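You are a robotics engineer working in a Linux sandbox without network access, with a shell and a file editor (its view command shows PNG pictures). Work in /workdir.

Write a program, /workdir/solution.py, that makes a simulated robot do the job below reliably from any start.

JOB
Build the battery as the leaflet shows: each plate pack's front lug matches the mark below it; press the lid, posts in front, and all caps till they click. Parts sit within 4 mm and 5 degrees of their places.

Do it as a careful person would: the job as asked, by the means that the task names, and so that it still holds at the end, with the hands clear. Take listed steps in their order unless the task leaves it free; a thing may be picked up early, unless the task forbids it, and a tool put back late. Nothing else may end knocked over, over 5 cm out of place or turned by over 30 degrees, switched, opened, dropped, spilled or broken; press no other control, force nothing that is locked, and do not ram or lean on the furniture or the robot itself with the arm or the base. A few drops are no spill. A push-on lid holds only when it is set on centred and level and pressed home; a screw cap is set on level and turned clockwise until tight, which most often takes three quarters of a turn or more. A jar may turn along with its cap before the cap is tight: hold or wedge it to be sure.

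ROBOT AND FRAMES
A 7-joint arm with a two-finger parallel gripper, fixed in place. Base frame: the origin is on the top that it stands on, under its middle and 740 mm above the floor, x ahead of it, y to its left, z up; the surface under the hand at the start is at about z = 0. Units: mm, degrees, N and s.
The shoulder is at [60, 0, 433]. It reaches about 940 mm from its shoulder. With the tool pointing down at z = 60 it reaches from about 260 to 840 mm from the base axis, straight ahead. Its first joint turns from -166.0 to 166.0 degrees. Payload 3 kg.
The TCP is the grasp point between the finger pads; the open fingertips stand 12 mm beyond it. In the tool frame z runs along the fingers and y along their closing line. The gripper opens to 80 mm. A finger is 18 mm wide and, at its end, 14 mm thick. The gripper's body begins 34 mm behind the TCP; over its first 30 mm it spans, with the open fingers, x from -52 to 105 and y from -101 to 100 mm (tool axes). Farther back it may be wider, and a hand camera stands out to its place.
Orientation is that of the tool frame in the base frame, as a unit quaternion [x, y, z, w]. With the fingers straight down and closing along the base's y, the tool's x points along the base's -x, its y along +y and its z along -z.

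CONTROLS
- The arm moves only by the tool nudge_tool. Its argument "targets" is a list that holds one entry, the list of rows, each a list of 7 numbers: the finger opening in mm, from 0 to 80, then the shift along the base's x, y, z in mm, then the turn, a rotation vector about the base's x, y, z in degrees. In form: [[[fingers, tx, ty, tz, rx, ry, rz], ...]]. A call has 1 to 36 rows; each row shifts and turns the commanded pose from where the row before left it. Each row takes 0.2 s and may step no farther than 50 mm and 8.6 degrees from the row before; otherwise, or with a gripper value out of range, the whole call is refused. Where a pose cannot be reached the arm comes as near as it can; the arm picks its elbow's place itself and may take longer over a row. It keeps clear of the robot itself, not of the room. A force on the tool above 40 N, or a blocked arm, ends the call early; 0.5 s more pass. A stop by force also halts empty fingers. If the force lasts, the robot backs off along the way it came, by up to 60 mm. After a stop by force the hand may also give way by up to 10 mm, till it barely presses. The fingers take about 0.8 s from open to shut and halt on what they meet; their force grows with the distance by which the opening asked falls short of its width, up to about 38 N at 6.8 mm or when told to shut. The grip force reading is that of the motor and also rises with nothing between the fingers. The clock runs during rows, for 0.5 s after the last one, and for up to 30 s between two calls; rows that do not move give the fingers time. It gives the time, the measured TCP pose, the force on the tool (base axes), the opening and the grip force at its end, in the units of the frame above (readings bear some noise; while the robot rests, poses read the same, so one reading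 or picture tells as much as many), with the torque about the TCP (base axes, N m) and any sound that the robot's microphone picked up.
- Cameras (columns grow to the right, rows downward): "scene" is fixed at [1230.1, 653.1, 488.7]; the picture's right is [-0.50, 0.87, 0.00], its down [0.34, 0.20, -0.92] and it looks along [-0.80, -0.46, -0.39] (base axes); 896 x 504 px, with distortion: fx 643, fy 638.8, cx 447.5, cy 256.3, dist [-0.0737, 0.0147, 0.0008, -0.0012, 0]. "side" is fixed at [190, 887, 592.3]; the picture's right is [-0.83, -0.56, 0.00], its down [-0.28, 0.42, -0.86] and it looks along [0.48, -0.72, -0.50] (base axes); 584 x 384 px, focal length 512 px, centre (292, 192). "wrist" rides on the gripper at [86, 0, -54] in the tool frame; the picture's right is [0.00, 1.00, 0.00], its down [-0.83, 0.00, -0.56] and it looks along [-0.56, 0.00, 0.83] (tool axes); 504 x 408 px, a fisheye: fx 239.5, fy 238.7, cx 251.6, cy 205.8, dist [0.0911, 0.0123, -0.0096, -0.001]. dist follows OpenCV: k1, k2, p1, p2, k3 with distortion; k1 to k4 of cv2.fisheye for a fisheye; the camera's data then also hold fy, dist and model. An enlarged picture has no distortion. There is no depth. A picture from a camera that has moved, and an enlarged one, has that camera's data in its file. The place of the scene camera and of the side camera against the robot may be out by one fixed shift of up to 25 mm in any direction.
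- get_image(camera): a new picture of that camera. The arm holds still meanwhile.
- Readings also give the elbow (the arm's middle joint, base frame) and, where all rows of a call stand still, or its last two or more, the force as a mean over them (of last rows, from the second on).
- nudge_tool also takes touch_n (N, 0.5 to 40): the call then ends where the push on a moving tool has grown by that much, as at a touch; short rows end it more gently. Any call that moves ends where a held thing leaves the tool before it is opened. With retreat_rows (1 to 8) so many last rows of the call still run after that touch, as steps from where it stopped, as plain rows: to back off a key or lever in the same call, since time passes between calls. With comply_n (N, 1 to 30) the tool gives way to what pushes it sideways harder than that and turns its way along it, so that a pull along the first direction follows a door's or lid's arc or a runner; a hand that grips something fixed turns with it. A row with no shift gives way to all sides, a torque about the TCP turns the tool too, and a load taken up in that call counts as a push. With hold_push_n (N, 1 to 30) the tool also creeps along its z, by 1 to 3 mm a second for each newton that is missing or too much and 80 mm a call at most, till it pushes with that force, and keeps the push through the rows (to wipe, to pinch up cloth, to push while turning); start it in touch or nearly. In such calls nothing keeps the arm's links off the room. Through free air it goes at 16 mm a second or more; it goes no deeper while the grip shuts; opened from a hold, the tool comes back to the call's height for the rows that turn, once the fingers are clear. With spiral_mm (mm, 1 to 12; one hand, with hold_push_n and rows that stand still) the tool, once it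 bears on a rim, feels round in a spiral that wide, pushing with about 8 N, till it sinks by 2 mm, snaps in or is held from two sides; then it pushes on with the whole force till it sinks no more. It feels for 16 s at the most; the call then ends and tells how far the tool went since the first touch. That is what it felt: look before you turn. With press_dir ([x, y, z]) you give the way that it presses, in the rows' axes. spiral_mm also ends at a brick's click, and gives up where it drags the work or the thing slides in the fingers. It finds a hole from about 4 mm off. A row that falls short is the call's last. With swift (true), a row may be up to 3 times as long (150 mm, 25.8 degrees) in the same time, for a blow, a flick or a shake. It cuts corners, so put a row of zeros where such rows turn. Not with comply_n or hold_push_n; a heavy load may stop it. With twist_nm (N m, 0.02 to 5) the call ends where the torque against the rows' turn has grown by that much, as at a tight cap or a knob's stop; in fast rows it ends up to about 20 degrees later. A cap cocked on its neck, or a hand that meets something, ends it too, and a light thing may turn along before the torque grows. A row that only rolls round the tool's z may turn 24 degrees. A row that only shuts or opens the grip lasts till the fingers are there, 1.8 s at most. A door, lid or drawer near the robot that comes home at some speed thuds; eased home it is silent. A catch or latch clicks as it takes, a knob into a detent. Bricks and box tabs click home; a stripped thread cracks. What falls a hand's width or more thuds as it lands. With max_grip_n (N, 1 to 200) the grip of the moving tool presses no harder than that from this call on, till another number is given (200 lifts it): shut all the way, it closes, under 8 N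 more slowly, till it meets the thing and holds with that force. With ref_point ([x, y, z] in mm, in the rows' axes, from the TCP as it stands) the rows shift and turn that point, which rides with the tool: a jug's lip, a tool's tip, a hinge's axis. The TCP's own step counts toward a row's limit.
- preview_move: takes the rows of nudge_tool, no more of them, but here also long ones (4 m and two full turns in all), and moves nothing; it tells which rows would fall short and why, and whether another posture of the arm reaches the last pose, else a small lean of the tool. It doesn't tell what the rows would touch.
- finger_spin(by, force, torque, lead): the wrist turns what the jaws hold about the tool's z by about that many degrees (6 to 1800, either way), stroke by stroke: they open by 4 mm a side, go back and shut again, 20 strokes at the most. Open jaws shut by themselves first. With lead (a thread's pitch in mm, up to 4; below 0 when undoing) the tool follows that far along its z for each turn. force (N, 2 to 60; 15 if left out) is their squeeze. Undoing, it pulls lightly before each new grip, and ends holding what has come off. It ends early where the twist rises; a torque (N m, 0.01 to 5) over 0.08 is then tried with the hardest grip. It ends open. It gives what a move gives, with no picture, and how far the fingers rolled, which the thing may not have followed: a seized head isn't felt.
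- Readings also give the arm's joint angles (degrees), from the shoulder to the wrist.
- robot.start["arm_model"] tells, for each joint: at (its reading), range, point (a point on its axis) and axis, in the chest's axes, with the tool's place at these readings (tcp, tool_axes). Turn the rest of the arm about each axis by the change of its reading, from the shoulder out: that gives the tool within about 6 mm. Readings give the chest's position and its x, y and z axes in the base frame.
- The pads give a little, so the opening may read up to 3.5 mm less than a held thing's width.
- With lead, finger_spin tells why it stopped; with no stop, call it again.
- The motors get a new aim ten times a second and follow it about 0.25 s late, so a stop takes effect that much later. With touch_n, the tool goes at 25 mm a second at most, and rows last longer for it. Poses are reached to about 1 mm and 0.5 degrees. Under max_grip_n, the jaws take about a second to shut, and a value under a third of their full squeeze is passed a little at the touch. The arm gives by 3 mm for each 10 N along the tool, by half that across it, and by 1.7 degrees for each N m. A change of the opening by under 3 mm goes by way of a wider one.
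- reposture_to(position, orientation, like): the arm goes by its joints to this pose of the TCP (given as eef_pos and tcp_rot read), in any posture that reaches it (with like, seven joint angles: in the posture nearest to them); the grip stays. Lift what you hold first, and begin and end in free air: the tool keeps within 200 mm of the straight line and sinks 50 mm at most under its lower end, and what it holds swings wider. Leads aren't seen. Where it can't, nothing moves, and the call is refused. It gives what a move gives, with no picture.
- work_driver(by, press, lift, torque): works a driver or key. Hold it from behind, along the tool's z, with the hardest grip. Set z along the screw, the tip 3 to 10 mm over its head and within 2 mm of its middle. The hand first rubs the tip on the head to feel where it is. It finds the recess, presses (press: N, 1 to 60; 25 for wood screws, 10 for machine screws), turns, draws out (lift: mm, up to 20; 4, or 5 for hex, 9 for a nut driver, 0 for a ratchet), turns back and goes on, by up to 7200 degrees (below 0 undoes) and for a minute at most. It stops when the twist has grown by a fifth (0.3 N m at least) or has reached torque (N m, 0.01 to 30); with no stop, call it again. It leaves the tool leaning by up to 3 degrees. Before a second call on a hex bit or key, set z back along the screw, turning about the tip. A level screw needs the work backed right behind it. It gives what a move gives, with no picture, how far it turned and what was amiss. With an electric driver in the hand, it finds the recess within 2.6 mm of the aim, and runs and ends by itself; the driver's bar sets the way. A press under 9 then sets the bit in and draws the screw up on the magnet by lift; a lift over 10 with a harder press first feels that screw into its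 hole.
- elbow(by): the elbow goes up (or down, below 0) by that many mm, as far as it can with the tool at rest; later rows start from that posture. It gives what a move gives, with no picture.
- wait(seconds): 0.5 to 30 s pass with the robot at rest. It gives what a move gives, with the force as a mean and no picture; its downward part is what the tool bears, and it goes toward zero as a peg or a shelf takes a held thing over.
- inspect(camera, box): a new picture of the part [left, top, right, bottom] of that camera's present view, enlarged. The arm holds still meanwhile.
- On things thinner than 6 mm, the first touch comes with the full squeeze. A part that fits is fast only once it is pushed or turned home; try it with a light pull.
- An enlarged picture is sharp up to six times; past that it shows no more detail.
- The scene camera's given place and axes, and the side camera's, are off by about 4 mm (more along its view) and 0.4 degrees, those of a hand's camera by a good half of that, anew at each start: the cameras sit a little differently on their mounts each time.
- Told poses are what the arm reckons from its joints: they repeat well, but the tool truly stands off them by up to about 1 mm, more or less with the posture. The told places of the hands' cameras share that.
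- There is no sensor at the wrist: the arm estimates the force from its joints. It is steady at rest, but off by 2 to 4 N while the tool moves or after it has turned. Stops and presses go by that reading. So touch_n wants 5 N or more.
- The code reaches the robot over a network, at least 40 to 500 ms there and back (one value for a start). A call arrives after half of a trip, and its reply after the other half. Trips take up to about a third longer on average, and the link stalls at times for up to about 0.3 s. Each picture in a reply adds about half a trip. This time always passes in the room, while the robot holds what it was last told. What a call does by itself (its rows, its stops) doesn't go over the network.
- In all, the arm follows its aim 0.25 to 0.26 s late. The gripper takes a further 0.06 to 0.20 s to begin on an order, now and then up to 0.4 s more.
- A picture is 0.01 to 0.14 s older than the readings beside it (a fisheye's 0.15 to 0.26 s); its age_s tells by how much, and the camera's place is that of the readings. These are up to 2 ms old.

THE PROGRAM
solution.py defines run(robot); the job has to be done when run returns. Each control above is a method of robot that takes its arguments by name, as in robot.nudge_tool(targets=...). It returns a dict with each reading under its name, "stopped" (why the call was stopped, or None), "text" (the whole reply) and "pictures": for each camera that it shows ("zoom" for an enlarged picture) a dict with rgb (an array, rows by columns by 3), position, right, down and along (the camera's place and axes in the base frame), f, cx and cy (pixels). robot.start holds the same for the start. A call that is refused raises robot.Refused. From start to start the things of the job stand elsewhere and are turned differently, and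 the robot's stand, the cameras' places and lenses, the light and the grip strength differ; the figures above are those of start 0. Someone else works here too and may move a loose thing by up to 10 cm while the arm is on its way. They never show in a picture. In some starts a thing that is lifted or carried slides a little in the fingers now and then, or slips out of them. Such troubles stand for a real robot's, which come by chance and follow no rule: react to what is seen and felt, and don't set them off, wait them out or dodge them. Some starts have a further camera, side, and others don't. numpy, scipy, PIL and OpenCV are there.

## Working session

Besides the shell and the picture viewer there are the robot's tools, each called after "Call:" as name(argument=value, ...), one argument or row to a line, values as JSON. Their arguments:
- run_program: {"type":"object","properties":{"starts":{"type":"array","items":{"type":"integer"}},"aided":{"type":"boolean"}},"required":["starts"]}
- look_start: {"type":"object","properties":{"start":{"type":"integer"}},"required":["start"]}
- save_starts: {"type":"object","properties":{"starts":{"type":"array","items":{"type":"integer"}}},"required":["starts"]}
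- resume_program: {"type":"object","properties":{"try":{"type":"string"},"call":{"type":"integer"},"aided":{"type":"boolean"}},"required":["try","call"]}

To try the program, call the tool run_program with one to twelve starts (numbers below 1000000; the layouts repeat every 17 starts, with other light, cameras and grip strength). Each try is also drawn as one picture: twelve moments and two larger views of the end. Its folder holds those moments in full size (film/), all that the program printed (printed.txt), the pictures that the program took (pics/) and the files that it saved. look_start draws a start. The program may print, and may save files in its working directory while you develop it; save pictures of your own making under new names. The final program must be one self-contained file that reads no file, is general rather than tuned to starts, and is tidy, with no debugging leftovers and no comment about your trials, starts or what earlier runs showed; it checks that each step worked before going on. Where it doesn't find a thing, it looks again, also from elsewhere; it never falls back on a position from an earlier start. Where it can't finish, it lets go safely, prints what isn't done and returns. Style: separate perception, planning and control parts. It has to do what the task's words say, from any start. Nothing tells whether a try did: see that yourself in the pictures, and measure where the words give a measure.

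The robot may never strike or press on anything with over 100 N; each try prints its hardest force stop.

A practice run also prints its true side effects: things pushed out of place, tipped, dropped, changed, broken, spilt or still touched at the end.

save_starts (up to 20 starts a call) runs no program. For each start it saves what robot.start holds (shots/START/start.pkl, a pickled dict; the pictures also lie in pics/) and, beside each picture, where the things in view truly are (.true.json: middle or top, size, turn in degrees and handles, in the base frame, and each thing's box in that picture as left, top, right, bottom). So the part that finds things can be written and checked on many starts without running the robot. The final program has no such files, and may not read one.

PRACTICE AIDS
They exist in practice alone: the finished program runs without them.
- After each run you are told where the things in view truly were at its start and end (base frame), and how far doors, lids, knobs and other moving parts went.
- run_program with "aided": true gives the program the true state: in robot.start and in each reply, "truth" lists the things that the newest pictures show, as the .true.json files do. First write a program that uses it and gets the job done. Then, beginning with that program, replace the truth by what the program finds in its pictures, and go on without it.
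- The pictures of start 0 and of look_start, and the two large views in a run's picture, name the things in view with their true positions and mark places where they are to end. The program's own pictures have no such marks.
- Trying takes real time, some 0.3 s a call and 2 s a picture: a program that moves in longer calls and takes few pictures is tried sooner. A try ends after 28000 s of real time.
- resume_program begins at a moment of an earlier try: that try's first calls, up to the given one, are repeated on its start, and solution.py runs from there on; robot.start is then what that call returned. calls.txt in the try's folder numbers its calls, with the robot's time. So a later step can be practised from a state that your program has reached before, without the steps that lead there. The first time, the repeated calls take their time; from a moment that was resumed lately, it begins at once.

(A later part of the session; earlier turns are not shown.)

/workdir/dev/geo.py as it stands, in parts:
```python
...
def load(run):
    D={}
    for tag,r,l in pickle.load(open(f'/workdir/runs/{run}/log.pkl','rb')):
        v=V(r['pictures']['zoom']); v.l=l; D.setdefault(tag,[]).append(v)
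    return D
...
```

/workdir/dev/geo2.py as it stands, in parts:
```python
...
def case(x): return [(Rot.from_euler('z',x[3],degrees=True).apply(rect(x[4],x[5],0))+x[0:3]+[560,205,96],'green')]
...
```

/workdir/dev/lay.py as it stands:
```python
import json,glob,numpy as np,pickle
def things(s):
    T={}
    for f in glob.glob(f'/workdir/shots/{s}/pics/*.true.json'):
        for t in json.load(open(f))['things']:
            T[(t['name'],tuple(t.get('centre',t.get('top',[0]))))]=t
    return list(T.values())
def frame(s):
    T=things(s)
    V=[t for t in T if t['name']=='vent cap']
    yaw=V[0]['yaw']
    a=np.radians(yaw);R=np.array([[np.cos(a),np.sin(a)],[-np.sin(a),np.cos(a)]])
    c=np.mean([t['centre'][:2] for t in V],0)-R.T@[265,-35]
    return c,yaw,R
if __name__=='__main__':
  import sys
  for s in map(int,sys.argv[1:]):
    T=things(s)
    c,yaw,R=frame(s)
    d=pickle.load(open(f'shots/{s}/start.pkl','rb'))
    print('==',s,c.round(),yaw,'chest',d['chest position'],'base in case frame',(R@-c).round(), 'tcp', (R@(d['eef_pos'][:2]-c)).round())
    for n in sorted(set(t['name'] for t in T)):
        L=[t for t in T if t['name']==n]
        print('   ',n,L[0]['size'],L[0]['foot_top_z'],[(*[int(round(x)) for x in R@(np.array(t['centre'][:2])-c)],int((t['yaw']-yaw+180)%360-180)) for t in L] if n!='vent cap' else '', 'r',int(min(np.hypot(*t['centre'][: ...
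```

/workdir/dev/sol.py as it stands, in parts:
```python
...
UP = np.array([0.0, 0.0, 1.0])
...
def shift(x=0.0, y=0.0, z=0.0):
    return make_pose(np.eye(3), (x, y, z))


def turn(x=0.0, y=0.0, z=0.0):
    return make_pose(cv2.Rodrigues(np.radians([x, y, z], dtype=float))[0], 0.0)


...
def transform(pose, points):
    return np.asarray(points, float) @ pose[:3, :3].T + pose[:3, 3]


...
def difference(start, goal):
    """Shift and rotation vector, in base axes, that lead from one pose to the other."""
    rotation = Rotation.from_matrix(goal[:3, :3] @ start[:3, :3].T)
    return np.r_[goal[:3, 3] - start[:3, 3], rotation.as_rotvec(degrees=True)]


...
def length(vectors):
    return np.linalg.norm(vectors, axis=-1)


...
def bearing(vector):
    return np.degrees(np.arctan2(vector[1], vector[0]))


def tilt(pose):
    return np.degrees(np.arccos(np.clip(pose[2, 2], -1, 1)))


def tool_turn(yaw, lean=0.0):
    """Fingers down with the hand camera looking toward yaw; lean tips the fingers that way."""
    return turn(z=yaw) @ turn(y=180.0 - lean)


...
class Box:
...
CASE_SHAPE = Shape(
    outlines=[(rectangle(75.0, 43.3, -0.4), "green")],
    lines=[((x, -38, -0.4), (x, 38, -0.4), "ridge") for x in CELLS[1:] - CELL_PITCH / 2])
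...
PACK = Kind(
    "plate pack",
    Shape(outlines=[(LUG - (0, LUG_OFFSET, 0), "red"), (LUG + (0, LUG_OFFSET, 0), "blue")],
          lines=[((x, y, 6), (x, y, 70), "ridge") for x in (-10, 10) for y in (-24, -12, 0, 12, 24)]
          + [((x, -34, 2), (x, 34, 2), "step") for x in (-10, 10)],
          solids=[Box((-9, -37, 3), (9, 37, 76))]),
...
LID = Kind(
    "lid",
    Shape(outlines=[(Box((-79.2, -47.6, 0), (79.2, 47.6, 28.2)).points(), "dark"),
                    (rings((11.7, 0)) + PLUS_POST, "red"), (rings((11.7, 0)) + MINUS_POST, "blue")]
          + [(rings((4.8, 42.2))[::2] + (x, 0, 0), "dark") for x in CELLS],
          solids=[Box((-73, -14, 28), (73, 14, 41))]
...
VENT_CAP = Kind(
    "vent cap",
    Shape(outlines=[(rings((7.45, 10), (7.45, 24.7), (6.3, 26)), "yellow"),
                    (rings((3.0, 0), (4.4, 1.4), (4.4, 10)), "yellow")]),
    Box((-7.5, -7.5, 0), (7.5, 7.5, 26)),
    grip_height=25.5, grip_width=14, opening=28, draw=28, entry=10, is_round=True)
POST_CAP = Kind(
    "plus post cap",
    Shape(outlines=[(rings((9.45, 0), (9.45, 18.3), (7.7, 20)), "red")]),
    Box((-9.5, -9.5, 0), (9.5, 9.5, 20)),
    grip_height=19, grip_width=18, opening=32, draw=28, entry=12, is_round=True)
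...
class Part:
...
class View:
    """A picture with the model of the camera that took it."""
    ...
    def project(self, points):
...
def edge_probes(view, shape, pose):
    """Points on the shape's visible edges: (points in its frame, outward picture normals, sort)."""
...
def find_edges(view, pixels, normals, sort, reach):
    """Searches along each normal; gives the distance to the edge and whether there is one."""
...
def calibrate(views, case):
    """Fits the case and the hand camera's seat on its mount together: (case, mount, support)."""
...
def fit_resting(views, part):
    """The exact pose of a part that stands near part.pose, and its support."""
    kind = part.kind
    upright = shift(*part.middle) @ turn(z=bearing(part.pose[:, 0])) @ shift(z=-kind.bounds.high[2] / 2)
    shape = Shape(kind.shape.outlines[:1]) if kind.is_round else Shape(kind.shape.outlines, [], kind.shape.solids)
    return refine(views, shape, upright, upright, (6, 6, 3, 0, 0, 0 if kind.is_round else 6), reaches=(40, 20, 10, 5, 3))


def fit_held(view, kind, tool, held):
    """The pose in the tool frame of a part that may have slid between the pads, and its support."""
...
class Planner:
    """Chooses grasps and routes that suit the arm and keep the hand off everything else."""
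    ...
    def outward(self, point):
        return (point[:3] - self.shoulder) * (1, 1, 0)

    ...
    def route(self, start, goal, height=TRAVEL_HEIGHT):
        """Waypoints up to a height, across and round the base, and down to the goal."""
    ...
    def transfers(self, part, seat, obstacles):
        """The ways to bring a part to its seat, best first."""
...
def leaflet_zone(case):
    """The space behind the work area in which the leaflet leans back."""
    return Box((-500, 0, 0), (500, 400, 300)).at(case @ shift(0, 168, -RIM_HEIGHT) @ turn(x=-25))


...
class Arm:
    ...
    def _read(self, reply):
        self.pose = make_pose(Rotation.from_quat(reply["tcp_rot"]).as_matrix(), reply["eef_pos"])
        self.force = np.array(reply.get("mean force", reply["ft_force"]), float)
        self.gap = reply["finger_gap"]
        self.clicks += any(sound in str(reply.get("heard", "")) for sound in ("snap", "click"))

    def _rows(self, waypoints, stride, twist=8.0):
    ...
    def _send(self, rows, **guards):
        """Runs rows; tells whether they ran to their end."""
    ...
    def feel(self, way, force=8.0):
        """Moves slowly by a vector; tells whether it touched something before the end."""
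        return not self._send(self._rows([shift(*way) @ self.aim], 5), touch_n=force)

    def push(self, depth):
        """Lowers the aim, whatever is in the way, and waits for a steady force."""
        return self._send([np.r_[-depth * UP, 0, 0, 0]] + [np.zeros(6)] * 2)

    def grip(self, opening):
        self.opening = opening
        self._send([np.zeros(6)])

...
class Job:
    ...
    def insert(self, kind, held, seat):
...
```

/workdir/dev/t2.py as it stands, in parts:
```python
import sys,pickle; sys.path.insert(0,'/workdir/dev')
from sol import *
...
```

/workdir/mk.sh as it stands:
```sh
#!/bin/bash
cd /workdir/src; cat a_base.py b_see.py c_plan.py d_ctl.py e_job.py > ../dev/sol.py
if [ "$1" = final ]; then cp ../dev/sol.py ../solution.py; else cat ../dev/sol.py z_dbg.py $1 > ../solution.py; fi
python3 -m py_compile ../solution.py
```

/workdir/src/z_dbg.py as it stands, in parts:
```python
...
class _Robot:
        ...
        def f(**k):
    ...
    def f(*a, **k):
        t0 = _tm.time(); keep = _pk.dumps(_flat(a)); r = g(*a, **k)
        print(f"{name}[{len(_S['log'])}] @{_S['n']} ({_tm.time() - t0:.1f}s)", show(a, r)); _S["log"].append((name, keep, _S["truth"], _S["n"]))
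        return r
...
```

```bash
cd /workdir && cat > dev/lg.py <<'E'
import sys,pickle,glob; sys.path.insert(0,'/workdir/dev')
from sol import *
import sol
from PIL import Image
np.set_printoptions(precision=2,suppress=True,linewidth=200)
KINDS={k.name:k for k in (PACK,LID,VENT_CAP,POST_CAP)}
def rdir(run): return glob.glob(f'/workdir/runs/{int(run):03d}_*')[0]
def unflat(a,d):
    if isinstance(a,list): return [unflat(b,d) for b in a]
    if isinstance(a,dict):
        if 'View' in a:
            v=View.__new__(View); v.__dict__.update(a['View']); v.screens=unflat(v.screens,d)
            fs=[f for f in glob.glob(f'{d}/pics/{v.n:03d}_*.png') if Image.open(f).size==tuple(v.size)]
            v.file=fs[0]; v.image=np.asarray(Image.open(fs[0]).convert('RGB'),np.float32)*v.gains; return v
        if 'Box' in a: return Box(*a['Box'])
        if 'Kind' in a: return KINDS[a['Kind']]
        if 'Part' in a: return Part(KINDS[a['Part'][0]],a['Part'][1])
    return a
_C={}
def log(run):
    d=rdir(run)
    if d not in _C: _C[d]=pickle.load(open(glob.glob(d+'/**/log.pkl',recursive=True)[0],'rb'))
    return _C[d]
def entry(run,i):
    name,a,truth,n=log(run)[i]; return name,unflat(pickle.loads(a),rdir(run)),truth
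def draw(view,items,scale=1.5,reach=4):
    im=np.clip(view.image,0,255).astype(np.uint8); im=cv2.resize(im,None,fx=scale,fy=scale,interpolation=cv2.INTER_CUBIC)
    for shape,pose in items:
        for pts,nor,sort in edge_probes(view,shape,pose):
            px=view.project(transform(pose,pts)); d,s=find_edges(view,px,nor,sort,reach)
            for p,dd,ss in zip(px,d,s):
                c=(0,255,0) if ss and abs(dd)<1.5 else (255,160,0) if ss else (255,0,255)
                cv2.circle(im,tuple(((p+.5)*scale*16-8).astype(int)),22,c,-1,cv2.LINE_AA,4)
    return im
def save(ims,name,cols=None):
    cols=cols or len(ims); h=max(i.shape[0] for i in ims); w=max(i.shape[1] for i in ims)
    out=np.zeros((h*((len(ims)+cols-1)//cols),w*cols,3),np.uint8)
    for k,i in enumerate(ims): out[k//cols*h:k//cols*h+i.shape[0],k%cols*w:k%cols*w+i.shape[1]]=i
    Image.fromarray(out).save('/workdir/pics/'+name)
E
cat > dev/t3.py <<'E'
from lg import *
ims=[]
n,a,t=entry(8,14); p,s=fit_resting(*a); ims+=[draw(v,[(PACK.shape,p)],1.2) for v in a[0]]
n,a,t=entry(8,18); h,s=fit_held(*a); ims+=[draw(a[0],[(PACK.shape,a[2]@h)],1.2)]
n,a,t=entry(8,4); c,m,s=calibrate(*a)
for v in a[0]: v.pose=v.pose@m
ims+=[draw(v,[(CASE_SHAPE,c)],1.2) for v in a[0][1:]]
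save(ims,'v1.png',3)
E
cd dev && python3 t3.py; tail -8 ../runs/008_start0/printed.txt | cut -c1-250
```

```text
fit_resting[31] @185 (0.0s) views 1 support 0.55 plate pack mid [836.3 104.8  57.9] yaw -179.1 tilt 0.0 | ERR [ 1.3 -0.2  0.9] true yaw 180.0 tilt 0
  #186 t263.2 nudge n4 [832.5, 107.2, 138.6] F[1.2, -0.5, 4.5] g70.0/0.1 q[22, 70, -28, 54, 30, 61, -3] e[372, 89, 468]   
fit_resting[32] @187 (0.1s) views 2 support 0.50 plate pack mid [837.3 104.6  55.7] yaw -179.2 tilt 0.0 | ERR [ 2.3 -0.4 -1.3] true yaw 180.0 tilt 0
setback: the plate pack is not where it was
  #188 t266.3 nudge n11 [604.1, 167.2, 300.3] F[1.9, 0.1, 3.3] g80.0/0.0 q[55, 16, -39, 121, 14, 45, -14] e[190, 96, 717]   
Not done: the arm fell short
real 222 cpu 10
                                                                                                                                                                                                                                                          Traceback (most recent call last):
  File "/workdir/dev/t3.py", line 3, in <module>
    n,a,t=entry(8,14); p,s=fit_resting(*a); ims+=[draw(v,[(PACK.shape,p)],1.2) for v in a[0]]
          ~~~~~^^^^^^
  File "/workdir/dev/lg.py", line 25, in entry
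    name,a,truth,n=log(run)[i]; return name,unflat(pickle.loads(a),rdir(run)),truth
                                            ~~~~~~^^^^^^^^^^^^^^^^^^^^^^^^^^^
  File "/workdir/dev/lg.py", line 9, in unflat
    if isinstance(a,list): return [unflat(b,d) for b in a]
                                   ~~~~~~^^^^^
  File "/workdir/dev/lg.py", line 9, in unflat
    if isinstance(a,list): return [unflat(b,d) for b in a]
                                   ~~~~~~^^^^^
  File "/workdir/dev/lg.py", line 14, in unflat
    v.file=fs[0]; v.image=np.asarray(Image.open(fs[0]).convert('RGB'),np.float32)*v.gains; return v
           ~~^^^
IndexError: list index out of range
```

View /workdir/pics/v1.png

```text
The path /workdir/pics/v1.png does not exist. Please provide a valid path.
```

```bash
cd /workdir && ls runs/008_start0 runs/008_start0/pics | head -70 | tr '\n' ' '; head -30 runs/008_start0/calls.txt | cut -c1-150
```

```text
runs/008_start0: calls.txt film film.png log.pkl pics printed.txt solution.py  runs/008_start0/pics: 000_scene.json 000_scene.png 000_side.json 000_side.png 000_wrist.json 000_wrist.png 001_scene.json 001_scene.png 002_side.json 002_side.png 003_wrist.json 003_wrist.png 006_wrist.json 006_wrist.png 007_zoom.json 007_zoom.png 010_zoom.json 010_zoom.png 013_zoom.json 013_zoom.png 015_zoom.json 015_zoom.png 018_wrist.json 018_wrist.png 020_wrist.json 020_wrist.png 022_wrist.json 022_wrist.png 025_wrist.json 025_wrist.png 028_zoom.json 028_zoom.png 031_wrist.json 031_wrist.png 033_wrist.json 033_wrist.png 035_wrist.json 035_wrist.png 038_wrist.json 038_wrist.png 041_zoom.json 041_zoom.png 044_zoom.json 044_zoom.png 054_zoom.json 054_zoom.png 070_zoom.json 070_zoom.png 072_zoom.json 072_zoom.png 074_wrist.json 074_wrist.png 077_wrist.json 077_wrist.png 079_wrist.json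 079_wrist.png 081_wrist.json 081_wrist.png 085_zoom.json 085_zoom.png 1 0.1 s get_image
2 0.4 s get_image
3 0.6 s get_image
4 3.1 s nudge_tool
5 4.8 s nudge_tool
6 4.9 s get_image
7 5.2 s inspect
8 9.1 s nudge_tool
9 9.3 s inspect
10 12.6 s nudge_tool
11 12.8 s inspect
12 16.3 s nudge_tool
13 16.5 s inspect
14 19.7 s nudge_tool
15 19.9 s get_image
16 21.6 s nudge_tool
17 21.8 s get_image
18 23.7 s nudge_tool
19 23.9 s get_image
20 25.6 s nudge_tool
21 25.8 s get_image
22 26.8 s preview_move
23 29.7 s nudge_tool
24 29.9 s inspect
25 31.8 s nudge_tool
26 32.0 s get_image
27 33.7 s nudge_tool
28 33.9 s get_image
29 35.8 s nudge_tool
30 36.0 s get_image
```

```bash
cd /workdir/dev && python3 - <<'E'
s=open('lg.py').read()
s=s.replace("fs=[f for f in glob.glob(f'{d}/pics/{v.n:03d}_*.png') if Image.open(f).size==tuple(v.size)]",
"k=sum(1 for l in open(d+'/calls.txt') if int(l.split()[0])<=v.n and l.split()[-1] in ('get_image','inspect')); fs=[f for f in sorted(glob.glob(f'{d}/pics/*.png'),key=lambda f:int(f.split('/')[-1].split('_')[0])) if '/000_' not in f][k-1:]")
open('lg.py','w').write(s)
E
python3 t3.py
```

```text
(no output)
```

View /workdir/pics/v1.png

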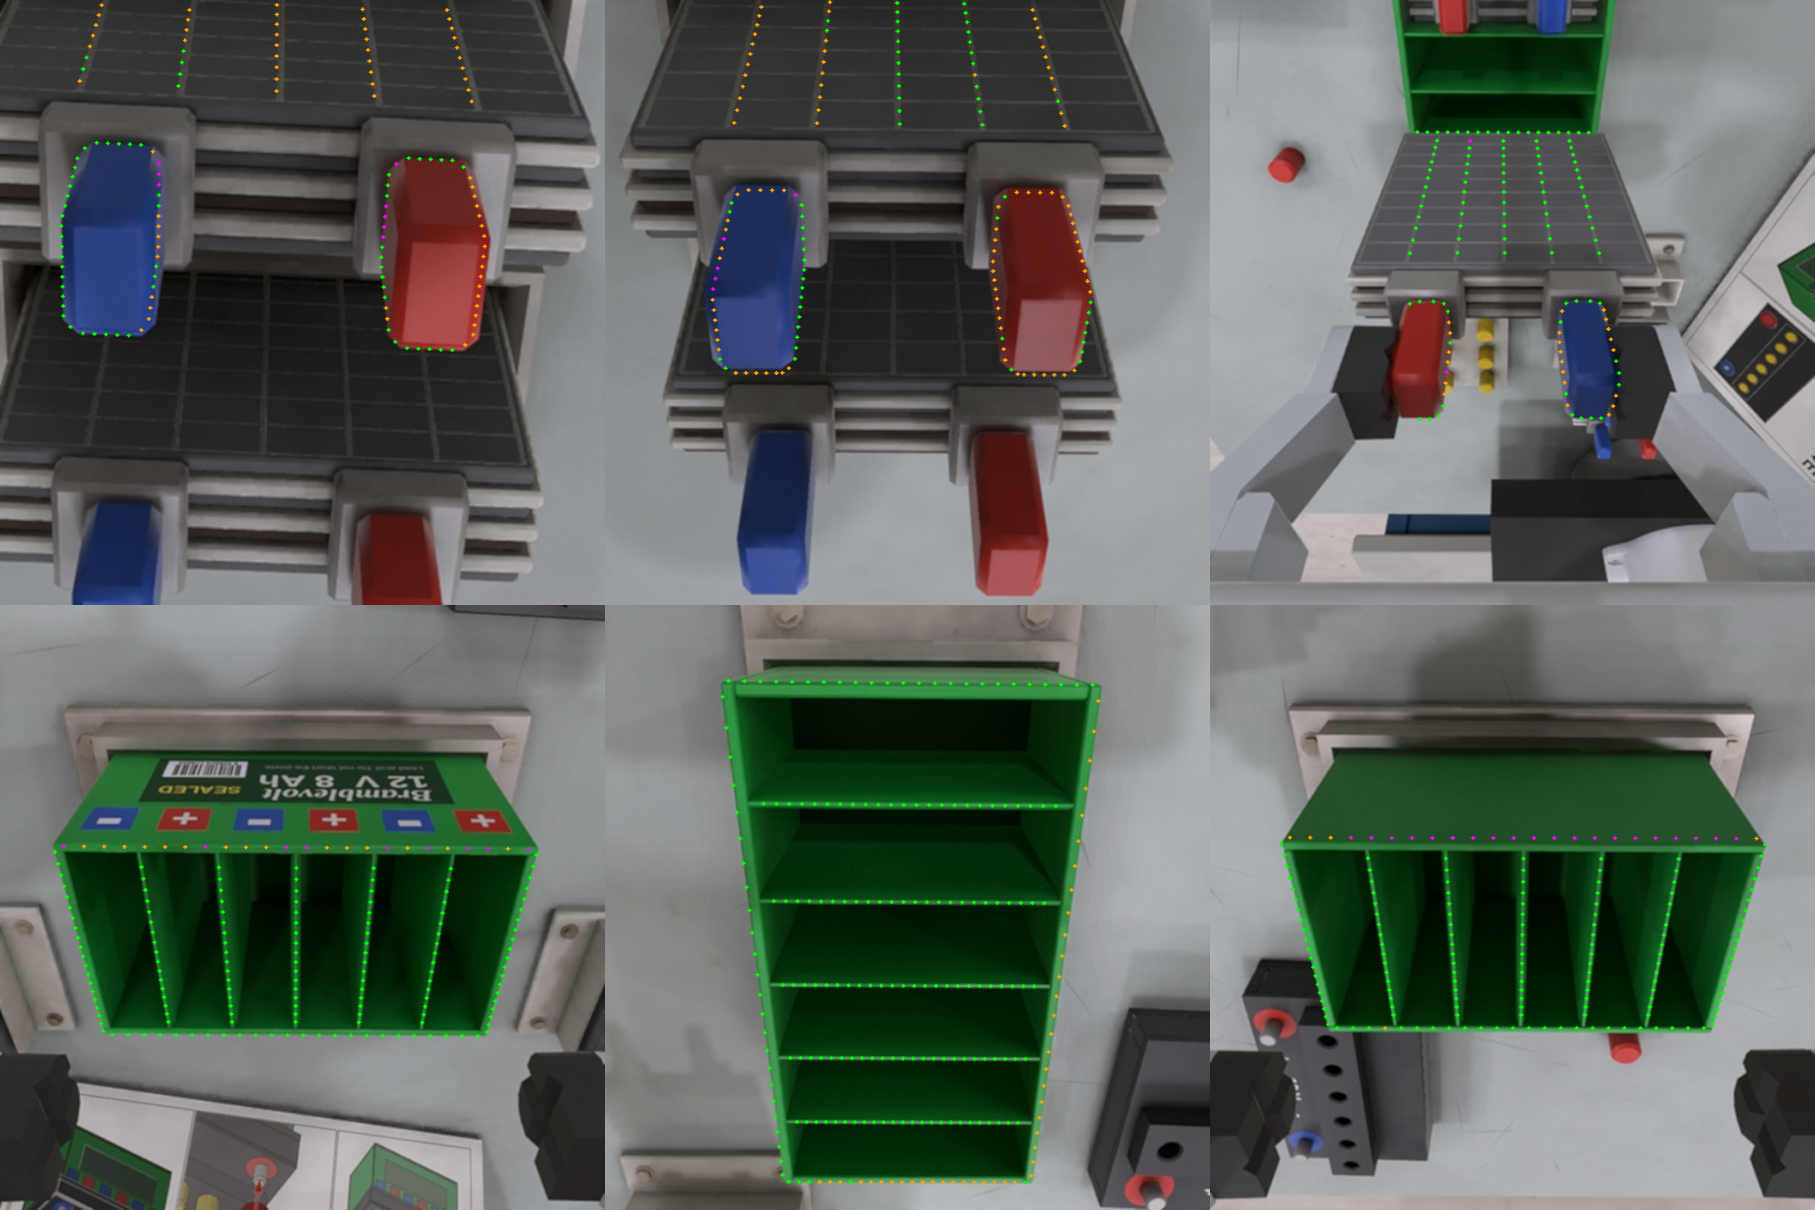

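```bash
cd /workdir/dev && cat > t3.py <<'E'
from lg import *
ims=[]
for i in (12,21,22,25,29):
    n,a,t=entry(8,i); ims+=[draw(a[0],[],1.2)]
save(ims,'v1.png',3)
E
python3 t3.py; sed -n '/fit_held\[21\]/,/fit_resting\[23\]/p' ../runs/008_start0/printed.txt | cut -c1-200
```

```text
fit_held[21] @106 (0.5s) support 0.81 slide [-0.55 -1.93  0.67  0.19  0.28 -0.16] plate pack mid [521.1 206.1 176.4] yaw -178.9 tilt 0.2 | ERR [-0.9  2.1 -0.6] true yaw -180.0 tilt 0
  #107 t145.3 nudge n2 [521.4, 201.8, 225.7] F[-2.1, 1.2, -9.6] g46.0/38.4 q[34, 13, -10, 136, 4, 30, -160] e[193, 72, 722] held [ 0.9 -0.3 47.7] tilt 0  
  #108 t146.6 nudge n3 [521.3, 202.0, 197.7] F[-3.4, -0.5, -7.5] g46.0/38.4 q[33, 17, -8, 136, 5, 27, -161] e[210, 82, 711] held [ 1.  -0.1 47.7] tilt 0  
  #109 t147.7 nudge n2 [523.8, 201.2, 197.3] F[-3.0, 0.0, -9.6] g46.0/38.2 q[32, 17, -8, 136, 5, 27, -161] e[212, 83, 710] held [ 0.5  0.1 48.3] tilt 0  
  #110 t148.7 nudge n2 [524.8, 201.6, 197.1] F[-3.0, 0.2, -7.8] g46.0/37.9 q[32, 17, -8, 135, 5, 27, -161] e[212, 83, 710] held [ 0.5 -0.5 48.1] tilt 0  
  #111 t149.8 nudge n2 [524.8, 201.6, 197.1] F[-3.0, 0.2, -8.1] g46.0/37.8 q[32, 17, -8, 135, 5, 27, -161] e[212, 83, 710] held [ 0.5 -0.5 48.1] tilt 0  
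  #112 t150.8 nudge n2 [523.7, 201.3, 197.3] F[-3.3, -0.3, -9.4] g46.0/38.1 q[32, 17, -8, 136, 5, 27, -161] e[212, 83, 710] held [ 0.6  0.2 48.3] tilt 0  
  #113 t152.0 nudge n19 [524.7, 200.5, 194.4] F[1.2, -0.2, -1.2] g46.0/38.5 q[32, 17, -8, 135, 5, 26, -161] e[214, 84, 709] held [ 0.6  0.3 48.4] tilt 1 stopped in row 3: TOUCH 
  #114 t153.7 nudge n5 [521.8, 201.6, 226.4] F[0.5, 0.2, -3.9] g46.0/38.0 q[32, 13, -9, 136, 4, 31, -160] e[194, 71, 723] held [ 0.5  0.5 48.4] tilt 1  
fit_held[22] @115 (0.5s) support 0.83 slide [ 0.29 -0.03 -0.13 -0.48 -0.48 -0.25] plate pack mid [521.4 203.3 178.3] yaw -178.8 tilt 0.5 | ERR [-0.6  2.3  0.3] true yaw -179.0 tilt 1
  #116 t155.5 nudge n2 [521.4, 202.6, 227.3] F[1.4, -0.6, -4.8] g46.0/38.7 q[33, 12, -9, 136, 4, 30, -159] e[192, 70, 723] held [ 0.5  0.8 48.3] tilt 0  
  #117 t156.7 nudge n3 [521.3, 202.3, 198.6] F[0.3, -1.6, -2.7] g46.0/37.9 q[32, 16, -7, 136, 5, 26, -160] e[210, 80, 711] held [ 0.6  0.5 47.6] tilt 0  
  #118 t157.8 nudge n2 [523.9, 201.4, 198.4] F[0.1, -0.6, -2.0] g46.0/37.7 q[31, 17, -7, 136, 5, 26, -160] e[211, 81, 711] held [ 0.  -0.4 48.4] tilt 0  
  #119 t162.5 nudge n19 [524.3, 203.0, 110.4] F[0.8, 1.5, -3.8] g46.0/37.5 q[30, 30, -4, 133, 9, 16, -163] e[264, 109, 663] held [ 0.6  0.2 47.4] tilt 0 stopped in row 19: TOUCH 
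  #120 t163.8 nudge n3 [524.1, 202.9, 110.5] F[1.3, 3.6, -4.8] g46.0/38.1 q[29, 30, -4, 133, 9, 16, -163] e[264, 109, 663] held [-0.3  0.2 47.5] tilt 0  
  #121 t165.4 nudge n1 [523.8, 201.5, 110.5] F[1.7, 0.6, -1.1] g58.0/0.0 q[29, 30, -4, 133, 9, 16, -163] e[264, 109, 663]   
  #122 t166.6 nudge n3 [523.6, 201.8, 135.4] F[1.3, 0.5, -2.7] g58.0/0.0 q[30, 26, -5, 134, 8, 19, -162] e[249, 101, 678]   
  #124 t173.6 nudge n28 [361.3, 139.1, 215.6] F[2.8, 3.0, 2.2] g70.0/0.1 q[53, -4, -31, 159, 4, 37, 18] e[120, 11, 753]   
fit_resting[23] @125 (0.0s) views 1 support 0.64 plate pack mid [286.4 102.8  53.7] yaw 0.9 tilt 0.0 | ERR [ 1.4 -2.2 -3.3] true yaw 0.0 tilt 0
```

View /workdir/pics/v1.png

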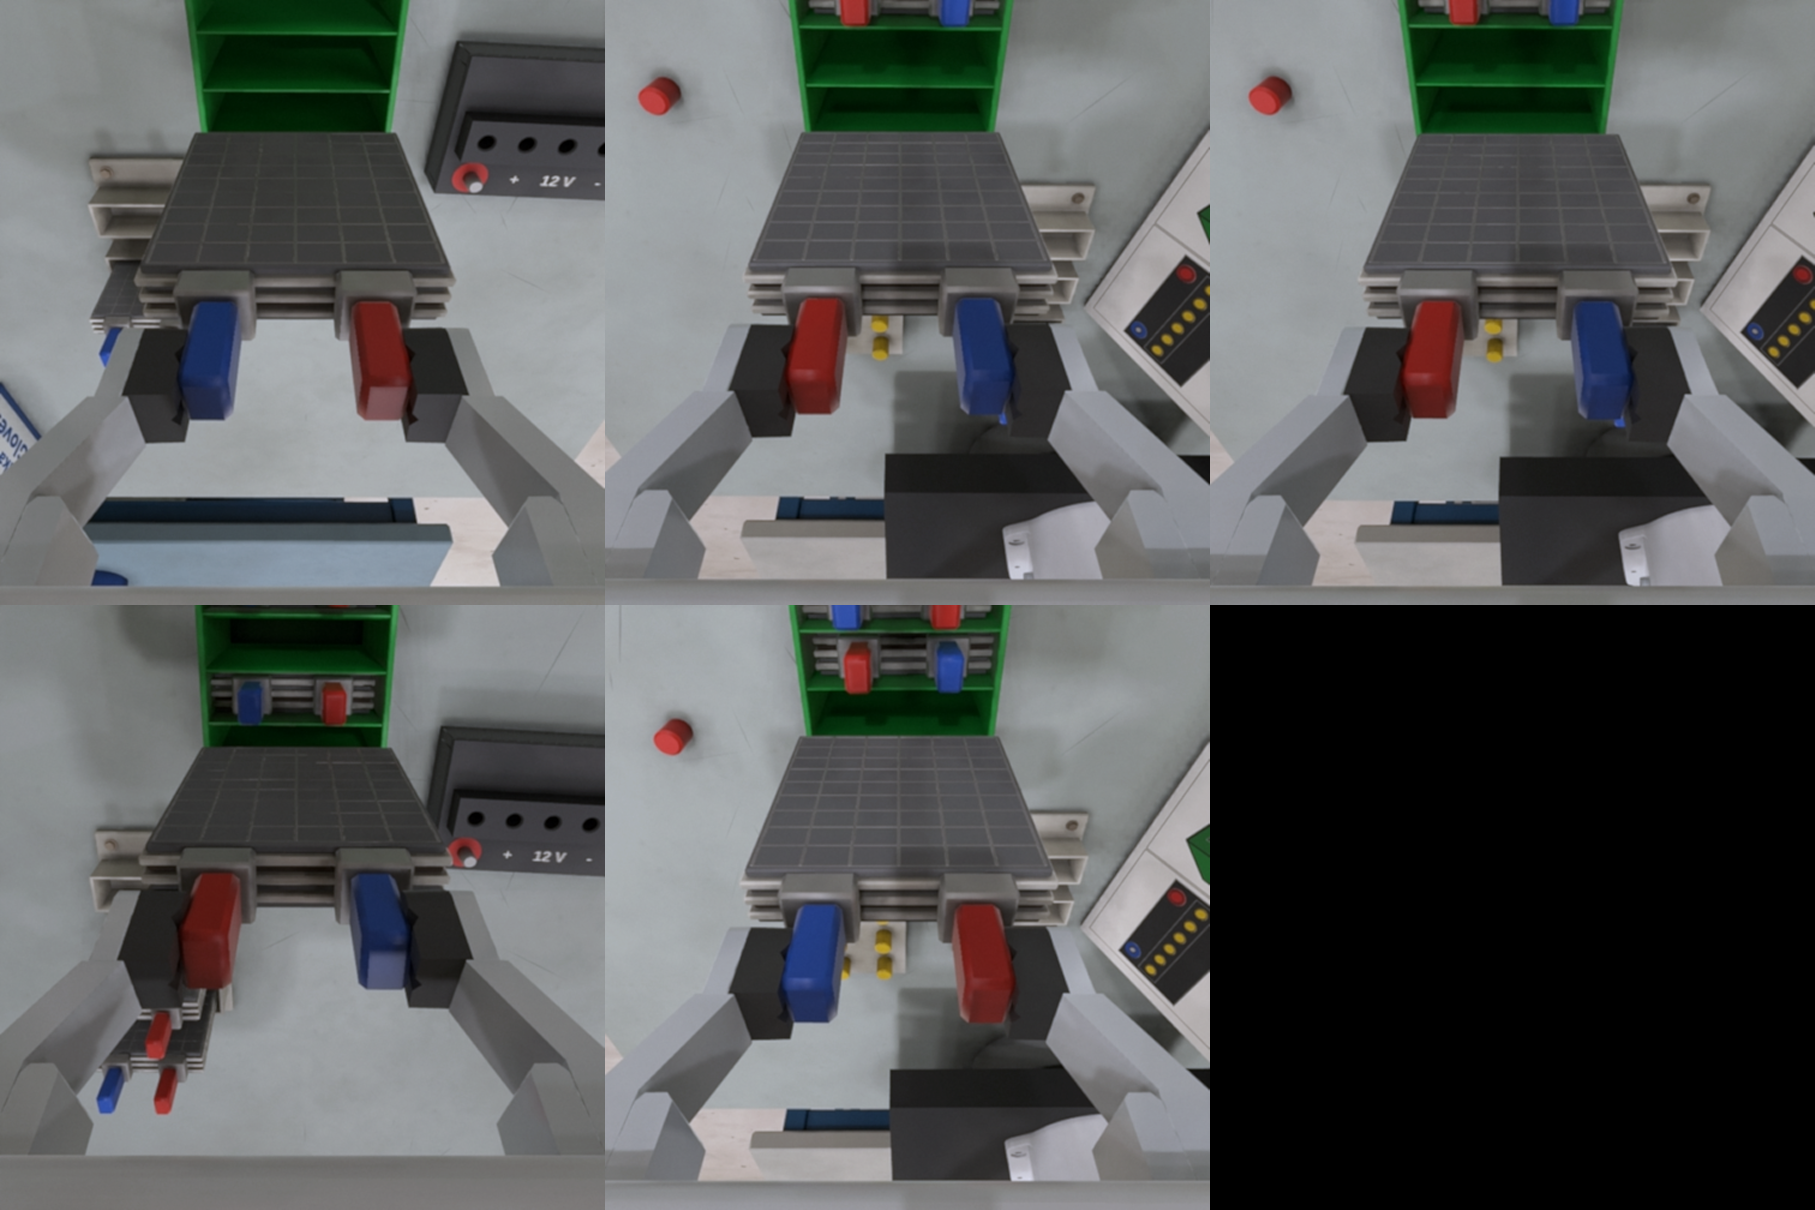

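```bash
cd /workdir/dev && cat > t4.py <<'E'
from lg import *
from lay import things,frame
for s in range(17):
    st=pickle.load(open(f'/workdir/shots/{s}/start.pkl','rb')); p=Planner(st)
    c,yaw,R=frame(s); case=shift(*c,96)@turn(z=yaw)
    T=things(s); out=f'{s:2d} case {c.round()} {yaw:5.0f} '
    for t in T:
        if t['name'] in('battery lid','plus post cap'):
            q=np.array(t['centre']); o=p.outward(q)
            out+=f" | {t['name'][:8]} loc {(R@(q[:2]-c)).round()} r {length(o):.0f} rb {length(q[:2]):.0f}"
            if 'lid' in t['name']:
                out+=f" rel {(t['yaw']-bearing(o)+90)%180-90:.0f}"
                part=Part(LID,shift(*q[:2],0)@turn(z=t['yaw']))
                tr=p.transfers(part,case@shift(z=-6),[leaflet_zone(case)])
                out+=f" ways {len(tr)} lean {180-tilt(tr[0].grasp):.0f}" if tr else ' NONE'
    print(out)
E
python3 t4.py
```

```text
 0 case [560. 205.]   180  | battery  loc [-105. -175.] r 715 rb 766 rel 55 ways 18 lean 0 | plus pos loc [  67. -154.] r 563 rb 610
 1 case [560. 205.]   180  | battery  loc [-221. -101.] r 783 rb 839 rel -54 ways 8 lean 14 | plus pos loc [143.  -4.] r 414 rb 466
 2 case [560. 205.]   180  | battery  loc [-186. -135.] r 766 rb 820 rel 62 ways 12 lean 0 | plus pos loc [  20. -172.] r 610 rb 659
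 3 case [560. 205.]   180  | battery  loc [-228. -169.] r 819 rb 872 rel 49 NONE | plus pos loc [  78. -136.] r 543 rb 590
 4 case [560. 205.]   180  | battery  loc [-221.  -69.] r 771 rb 828 rel -74 ways 10 lean 0 | plus pos loc [ 118. -128.] r 507 rb 553
 5 case [560. 205.]   180  | battery  loc [-214.  -65.] r 763 rb 820 rel 59 ways 12 lean 0 | plus pos loc [  71. -119.] r 538 rb 587
 6 case [560. 205.]   180  | battery  loc [-237. -133.] r 811 rb 866 rel 13 ways 6 lean 20 | plus pos loc [  96. -135.] r 528 rb 575
 7 case [ 506. -216.]   135  | battery  loc [-295. -173.] r 834 rb 890 rel -38 NONE | plus pos loc [ 62. -87.] r 476 rb 534
 8 case [560. 205.]   180  | battery  loc [-202. -150.] r 787 rb 841 rel 89 NONE | plus pos loc [134.  -8.] r 423 rb 476
 9 case [560. 205.]   180  | battery  loc [-250. -138.] r 824 rb 880 rel -52 NONE | plus pos loc [ 156. -107.] r 464 rb 510
10 case [ 105. -510.]    90  | battery  loc [-293.  -48.] r 808 rb 817 rel -86 NONE | plus pos loc [ -19. -136.] r 559 rb 581
11 case [ 205. -510.]    90  | battery  loc [-206.  -69.] r 747 rb 767 rel -17 ways 12 lean 0 | plus pos loc [  52. -125.] r 532 rb 565
12 case [560. 205.]   180  | battery  loc [-203. -120.] r 775 rb 829 rel 60 ways 10 lean 7 | plus pos loc [  52. -102.] r 543 rb 594
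13 case [534. 258.]  -135  | battery  loc [-324. -109.] r 843 rb 888 rel 11 NONE | plus pos loc [   1. -170.] r 516 rb 559
14 case [560. 205.]   180  | battery  loc [-287.  -81.] r 837 rb 894 rel 23 NONE | plus pos loc [139.  23.] r 404 rb 459
15 case [490. 245.]     0  | battery  loc [-115. -143.] r 331 rb 389 rel -10 ways 18 lean 0 | plus pos loc [  45. -164.] r 482 rb 541
16 case [490. 245.]     0  | battery  loc [ -95. -163.] r 345 rb 403 rel 86 ways 18 lean 0 | plus pos loc [  89. -122.] r 533 rb 592
```

```bash
cd /workdir; grep '^  #' runs/008_start0/printed.txt | awk '{print}' | sed -n '68,200p' | grep -v ' n[12] ' | sed -E 's/ F\[[^]]*\]//; s/ g[0-9.\/]+//; s/held.*//; s/ nudge//' | cut -c1-120
```

```text
  #104 t137.0 n5 [335.9, 104.2, 136.8] q[20, 10, 1, 171, 6, -1, 15] e[186, 49, 729] 
  #105 t143.4 n29 [521.4, 204.0, 224.6] q[34, 13, -9, 136, 4, 30, -160] e[194, 74, 721] 
  #108 t146.6 n3 [521.3, 202.0, 197.7] q[33, 17, -8, 136, 5, 27, -161] e[210, 82, 711] 
  #113 t152.0 n19 [524.7, 200.5, 194.4] q[32, 17, -8, 135, 5, 26, -161] e[214, 84, 709] 
  #114 t153.7 n5 [521.8, 201.6, 226.4] q[32, 13, -9, 136, 4, 31, -160] e[194, 71, 723] 
  #117 t156.7 n3 [521.3, 202.3, 198.6] q[32, 16, -7, 136, 5, 26, -160] e[210, 80, 711] 
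  #119 t162.5 n19 [524.3, 203.0, 110.4] q[30, 30, -4, 133, 9, 16, -163] e[264, 109, 663] 
  #120 t163.8 n3 [524.1, 202.9, 110.5] q[29, 30, -4, 133, 9, 16, -163] e[264, 109, 663] 
  #122 t166.6 n3 [523.6, 201.8, 135.4] q[30, 26, -5, 134, 8, 19, -162] e[249, 101, 678]   
  #124 t173.6 n28 [361.3, 139.1, 215.6] q[53, -4, -31, 159, 4, 37, 18] e[120, 11, 753]   
  #126 t175.5 n5 [283.1, 102.6, 134.8] q[60, 7, -28, 170, 36, 18, -5] e[150, 80, 735]   
  #130 t179.4 n4 [285.7, 103.8, 104.5] q[52, 17, -16, 165, 54, 15, -19] e[182, 121, 711]   
  #132 t182.8 n5 [286.0, 103.8, 137.8] q[60, 7, -29, 170, 33, 18, -3] e[150, 75, 737] 
  #133 t185.9 n12 [593.6, 205.2, 227.9] q[52, 31, -34, 110, 25, 59, 2] e[235, 148, 665] 
  #136 t189.0 n3 [593.6, 206.1, 199.7] q[50, 34, -33, 110, 27, 56, 1] e[244, 155, 653] 
  #140 t197.0 n19 [597.4, 206.0, 110.9] q[47, 45, -28, 106, 33, 50, -2] e[277, 176, 602] 
  #141 t198.2 n3 [597.4, 206.0, 110.9] q[47, 45, -28, 106, 33, 50, -2] e[277, 176, 602] 
  #143 t200.6 n3 [596.7, 205.9, 135.5] q[47, 42, -29, 108, 31, 51, -1] e[268, 171, 617]   
  #144 t202.6 n7 [605.8, 164.6, 299.2] q[54, 17, -38, 121, 14, 46, -15] e[192, 95, 715]   
  #146 t204.5 n5 [498.8, 240.4, 299.5] q[64, 3, -35, 136, 3, 40, 4] e[141, 58, 744]   
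  #148 t206.6 n6 [342.2, 174.4, 299.7] q[57, -28, -30, 166, -21, 40, 25] e[47, -97, 745]   
  #150 t208.5 n5 [393.3, 77.8, 299.2] q[48, -28, -40, 163, -27, 42, 11] e[34, -109, 740]   
  #153 t212.8 n12 [770.2, 109.1, 214.6] q[36, 51, -36, 83, 33, 56, -5] e[322, 131, 577]   
  #155 t214.5 n4 [781.4, 105.8, 136.2] q[32, 61, -32, 77, 36, 52, -9] e[346, 126, 525]   
  #157 t216.1 n3 [782.7, 105.3, 121.4] q[31, 62, -31, 75, 36, 51, -9] e[350, 125, 515]   
  #160 t219.7 n4 [787.1, 104.1, 103.6] q[29, 65, -30, 73, 36, 51, -9] e[356, 122, 500]   
  #162 t223.1 n5 [786.6, 104.3, 135.5] q[30, 61, -31, 75, 35, 52, -9] e[350, 122, 521] 
  #163 t229.6 n29 [544.7, 205.0, 225.4] q[29, 15, -6, 132, 2, 32, -159] e[208, 73, 715] 
  #166 t232.2 n3 [544.4, 202.7, 197.4] q[31, 19, -8, 131, 5, 29, -160] e[223, 85, 703] 
  #171 t241.3 n19 [548.1, 202.9, 109.0] q[27, 32, -3, 128, 6, 19, -162] e[277, 105, 652] 
  #172 t242.5 n3 [548.1, 202.9, 108.9] q[27, 33, -3, 128, 6, 19, -162] e[277, 105, 652] 
  #174 t245.5 n3 [547.6, 201.6, 133.8] q[27, 29, -4, 129, 5, 22, -161] e[263, 98, 669]   
  #175 t251.1 n25 [605.6, 166.7, 300.0] q[48, 15, -32, 121, 12, 45, -13] e[195, 86, 718]   
  #177 t253.0 n5 [498.8, 242.3, 300.5] q[57, 3, -28, 136, 2, 40, 5] e[142, 56, 743]   
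  #179 t255.1 n6 [342.6, 175.7, 300.6] q[53, -27, -25, 166, -17, 40, 22] e[40, -84, 747]   
  #181 t257.0 n5 [393.1, 79.4, 300.2] q[44, -27, -35, 164, -23, 41, 8] e[32, -95, 744]   
  #184 t261.5 n14 [829.4, 111.8, 215.8] q[25, 62, -30, 59, 29, 65, -8] e[360, 95, 517]   
  #186 t263.2 n4 [832.5, 107.2, 138.6] q[22, 70, -28, 54, 30, 61, -3] e[372, 89, 468]   
  #188 t266.3 n11 [604.1, 167.2, 300.3] q[55, 16, -39, 121, 14, 45, -14] e[190, 96, 717]   
```

```bash
cd /workdir; sed -n '/#90 /,/#105 /p' runs/008_start0/printed.txt | sed -E 's/ g[0-9.\/]+//; s/ nudge//' | cut -c1-170; grep -h "row's line" runs/00[2-7]*/printed.txt | head -2 | cut -c1-900
```

```text
  #90 t116.5 n19 [573.5, 203.1, 110.5] F[-2.0, 1.2, -2.9] q[14, 35, 5, 123, -8, 22, -153] e[298, 72, 643] held [-0.   0.  47.5] tilt 1 stopped in row 19: TOUCH 
  #91 t117.8 n3 [573.6, 203.1, 110.5] F[-2.6, 2.8, -3.1] q[14, 35, 5, 123, -8, 22, -153] e[297, 70, 643] held [-0.   0.  47.5] tilt 1  
  #92 t118.8 n1 [574.3, 202.2, 110.6] F[-0.9, -0.1, -0.5] q[14, 35, 5, 123, -8, 22, -153] e[299, 71, 644]   
  #93 t120.1 n3 [573.7, 202.2, 135.7] F[-1.2, -0.4, -1.6] q[13, 31, 6, 124, -8, 25, -153] e[286, 66, 659]   
  #95 t126.9 n27 [371.7, 118.1, 214.4] F[1.8, -1.2, 0.8] q[24, -7, -3, 168, -1, 18, 19] e[99, 11, 757]   
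fit_resting[19] @96 (0.0s) views 1 support 0.69 plate pack mid [335.8 103.7  57. ] yaw 1.1 tilt 0.0 | ERR [ 0.8 -1.3  0. ] true yaw 0.0 tilt 0
  #97 t128.6 n4 [334.6, 104.4, 135.7] F[0.7, 0.1, 2.0] q[20, 10, 2, 171, 6, -2, 15] e[187, 50, 729]   
fit_resting[20] @98 (0.1s) views 2 support 0.52 plate pack mid [335.9 103.8  56.9] yaw 1.0 tilt 0.0 | ERR [ 0.9 -1.2 -0.1] true yaw 0.0 tilt 0
  #99 t129.9 n2 [334.8, 104.8, 121.0] F[1.5, 0.6, 2.7] q[19, 14, 2, 170, 5, -5, 15] e[209, 57, 718]   
  #100 t131.0 n2 [335.0, 103.8, 121.2] F[1.0, 0.3, 3.4] q[19, 14, 2, 170, 5, -5, 15] e[209, 57, 718]   
  #101 t132.1 n2 [335.9, 104.3, 121.0] F[1.4, 0.3, 3.9] q[19, 14, 2, 170, 5, -5, 15] e[209, 57, 718]   
  #102 t133.5 n4 [336.2, 104.4, 104.3] F[-1.2, -0.2, -2.5] q[19, 19, 3, 169, 5, -8, 15] e[231, 64, 703]   
  #103 t135.3 n1 [336.2, 104.3, 104.4] F[-1.2, -0.7, -2.5] q[19, 19, 2, 169, 5, -8, 15] e[231, 64, 703] held [ 1.3 -0.4 47.4] tilt 0  
  #104 t137.0 n5 [335.9, 104.2, 136.8] F[0.3, 0.2, -6.3] q[20, 10, 1, 171, 6, -1, 15] e[186, 49, 729] held [ 1.  -0.3 47.8] tilt 0  
  #105 t143.4 n29 [521.4, 204.0, 224.6] F[-2.4, 0.4, -9.0] q[34, 13, -9, 136, 4, 30, -160] e[194, 74, 721] held [ 0.9 -0.1 47.6] tilt 0  
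(16.1, [621.0, 205.6, 109.7], [0.3, 0.4, -2.6], 46.0, 38.0, "stopped in row 16: the force on the tool changed by as much as was asked; the commanded pose now lies on the row's line, as far along as the tool got", {'stopped in row 16': "the force on the tool changed by as much as was asked; the commanded pose now lies on the row's line, as far along as the tool got"})
(31.3, [571.8, 204.7, 192.8], [-0.6, -0.1, -3.3], 46.0, 38.1, "stopped in row 5: the force on the tool changed by as much as was asked; the commanded pose now lies on the row's line, as far along as the tool got", {'stopped in row 5': "the force on the tool changed by as much as was asked; the commanded pose now lies on the row's line, as far along as the tool got"})
```

```bash
cd /workdir; cat > src/x1.py <<'E'

def _run(robot):
    job = Job(robot); arm = job.arm
    P = shift(540, -20+380, 230) @ tool_turn(20)
    def rep(s): print("EXP", s, difference(arm.aim, arm.pose))
    def fol(w):
        arm._send(arm._rows(w, 42) + [np.zeros(6)])
    def go(g): fol(job.planner.route(arm.aim, g))
    go(P); rep("first")
    go(P @ turn(z=-170)); rep("turned"); go(P); rep("back")
    go(shift(521, 204, 225) @ tool_turn(180)); rep("turned to 180"); go(P); rep("back")
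    arm.grip(0)
    fol([shift(z=-205) @ P]); rep("low")
    print(arm.feel(-20 * UP)); rep("touched")
    fol([P]); rep("after touch")
    fol([shift(z=-205) @ P]); print(arm.feel(-20 * UP)); rep("touched"); arm.push(2); rep("push"); arm.push(arm.aim[2, 3] - arm.pose[2, 3]); rep("relax"); arm.grip(58); rep("open")
    fol([P]); rep("after touch 2")
    go(shift(335, 105, 135) @ tool_turn(0)); rep("near"); go(P); rep("back")
    go(shift(285, 105, 135) @ tool_turn(0, -14)); rep("nearer"); go(P); rep("back")
    arm._send([np.zeros(6)] * 15); rep("waited")
    r = robot.elbow(by=60); arm._read(r); print(r["text"]); rep("elbow")
    go(P @ shift(50)); rep("moved")
    r = robot.reposture_to(position=list(P[:3, 3]), orientation=list(Rotation.from_matrix(P[:3, :3]).as_quat()), like=[36, 20, 0, 120, 0, 40, 16]); arm._read(r); print(r["text"]); arm.aim = P; rep("reposture")
    go(P @ shift(50)); rep("moved")
E
./mk.sh x1.py
```

```text
(no output)
```

Call:
run_program(
  starts=[0],
  aided=true,
)

```text
start 0: the program ran to its end; ended at 61 s after 24 calls; force stops 1, the hardest at 40 N; side effects: none; picture: runs/009_start0/film.png
truly, at the start (base frame, mm): plate pack middle [835.0, 105.0, 57.0], turned 180.0 degrees; plate pack middle [785.0, 105.0, 57.0], turned 180.0 degrees; plate pack middle [735.0, 105.0, 57.0], turned 180.0 degrees; plate pack middle [385.0, 105.0, 57.0], turned 0.0 degrees; plate pack middle [335.0, 105.0, 57.0], turned 0.0 degrees; plate pack middle [285.0, 105.0, 57.0], turned 0.0 degrees; battery lid middle [665.0, 380.0, 22.0], turned 87.0 degrees; vent cap middle [335.0, 260.0, 21.0], turned 180.0 degrees; vent cap middle [295.0, 260.0, 21.0], turned 180.0 degrees; vent cap middle [255.0, 260.0, 21.0],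 turned 180.0 degrees; vent cap middle [335.0, 220.0, 21.0], turned 180.0 degrees; vent cap middle [295.0, 220.0, 21.0], turned 180.0 degrees; vent cap middle [255.0, 220.0, 21.0], turned 180.0 degrees; plus post cap middle [493.0, 359.0, 10.0], turned 172.0 degrees; battery case middle [560.0, 205.0, 52.0], turned 180.0 degrees; leaflet middle [471.0, -106.0, 133.0], turned 167.0 degrees
truly, at the end (base frame, mm): plate pack middle [835.0, 105.0, 57.0], turned 180.0 degrees; plate pack middle [785.0, 105.0, 57.0], turned 180.0 degrees; plate pack middle [735.0, 105.0, 57.0], turned 180.0 degrees; plate pack middle [385.0, 105.0, 57.0], turned 0.0 degrees; plate pack middle [335.0, 105.0, 57.0], turned 0.0 degrees; plate pack middle [285.0, 105.0, 57.0], turned 0.0 degrees; battery lid middle [665.0, 380.0, 22.0], turned 87.0 degrees; vent cap middle [335.0, 260.0, 21.0], turned 180.0 degrees; vent cap middle [295.0, 260.0, 21.0], turned 180.0 degrees; vent cap middle [255.0, 260.0, 21.0], turned 180.0 degrees; vent cap middle [335.0, 220.0, 21.0], turned 180.0 degrees; vent cap middle [295.0, 220.0, 21.0], turned 180.0 degrees; vent cap middle [255.0, 220.0, 21.0], turned 180.0 degrees; plus post cap middle [493.0, 359.0, 10.0], turned 172.0 degrees; battery case middle [560.0, 205.0, 52.0], turned 180.0 degrees
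```

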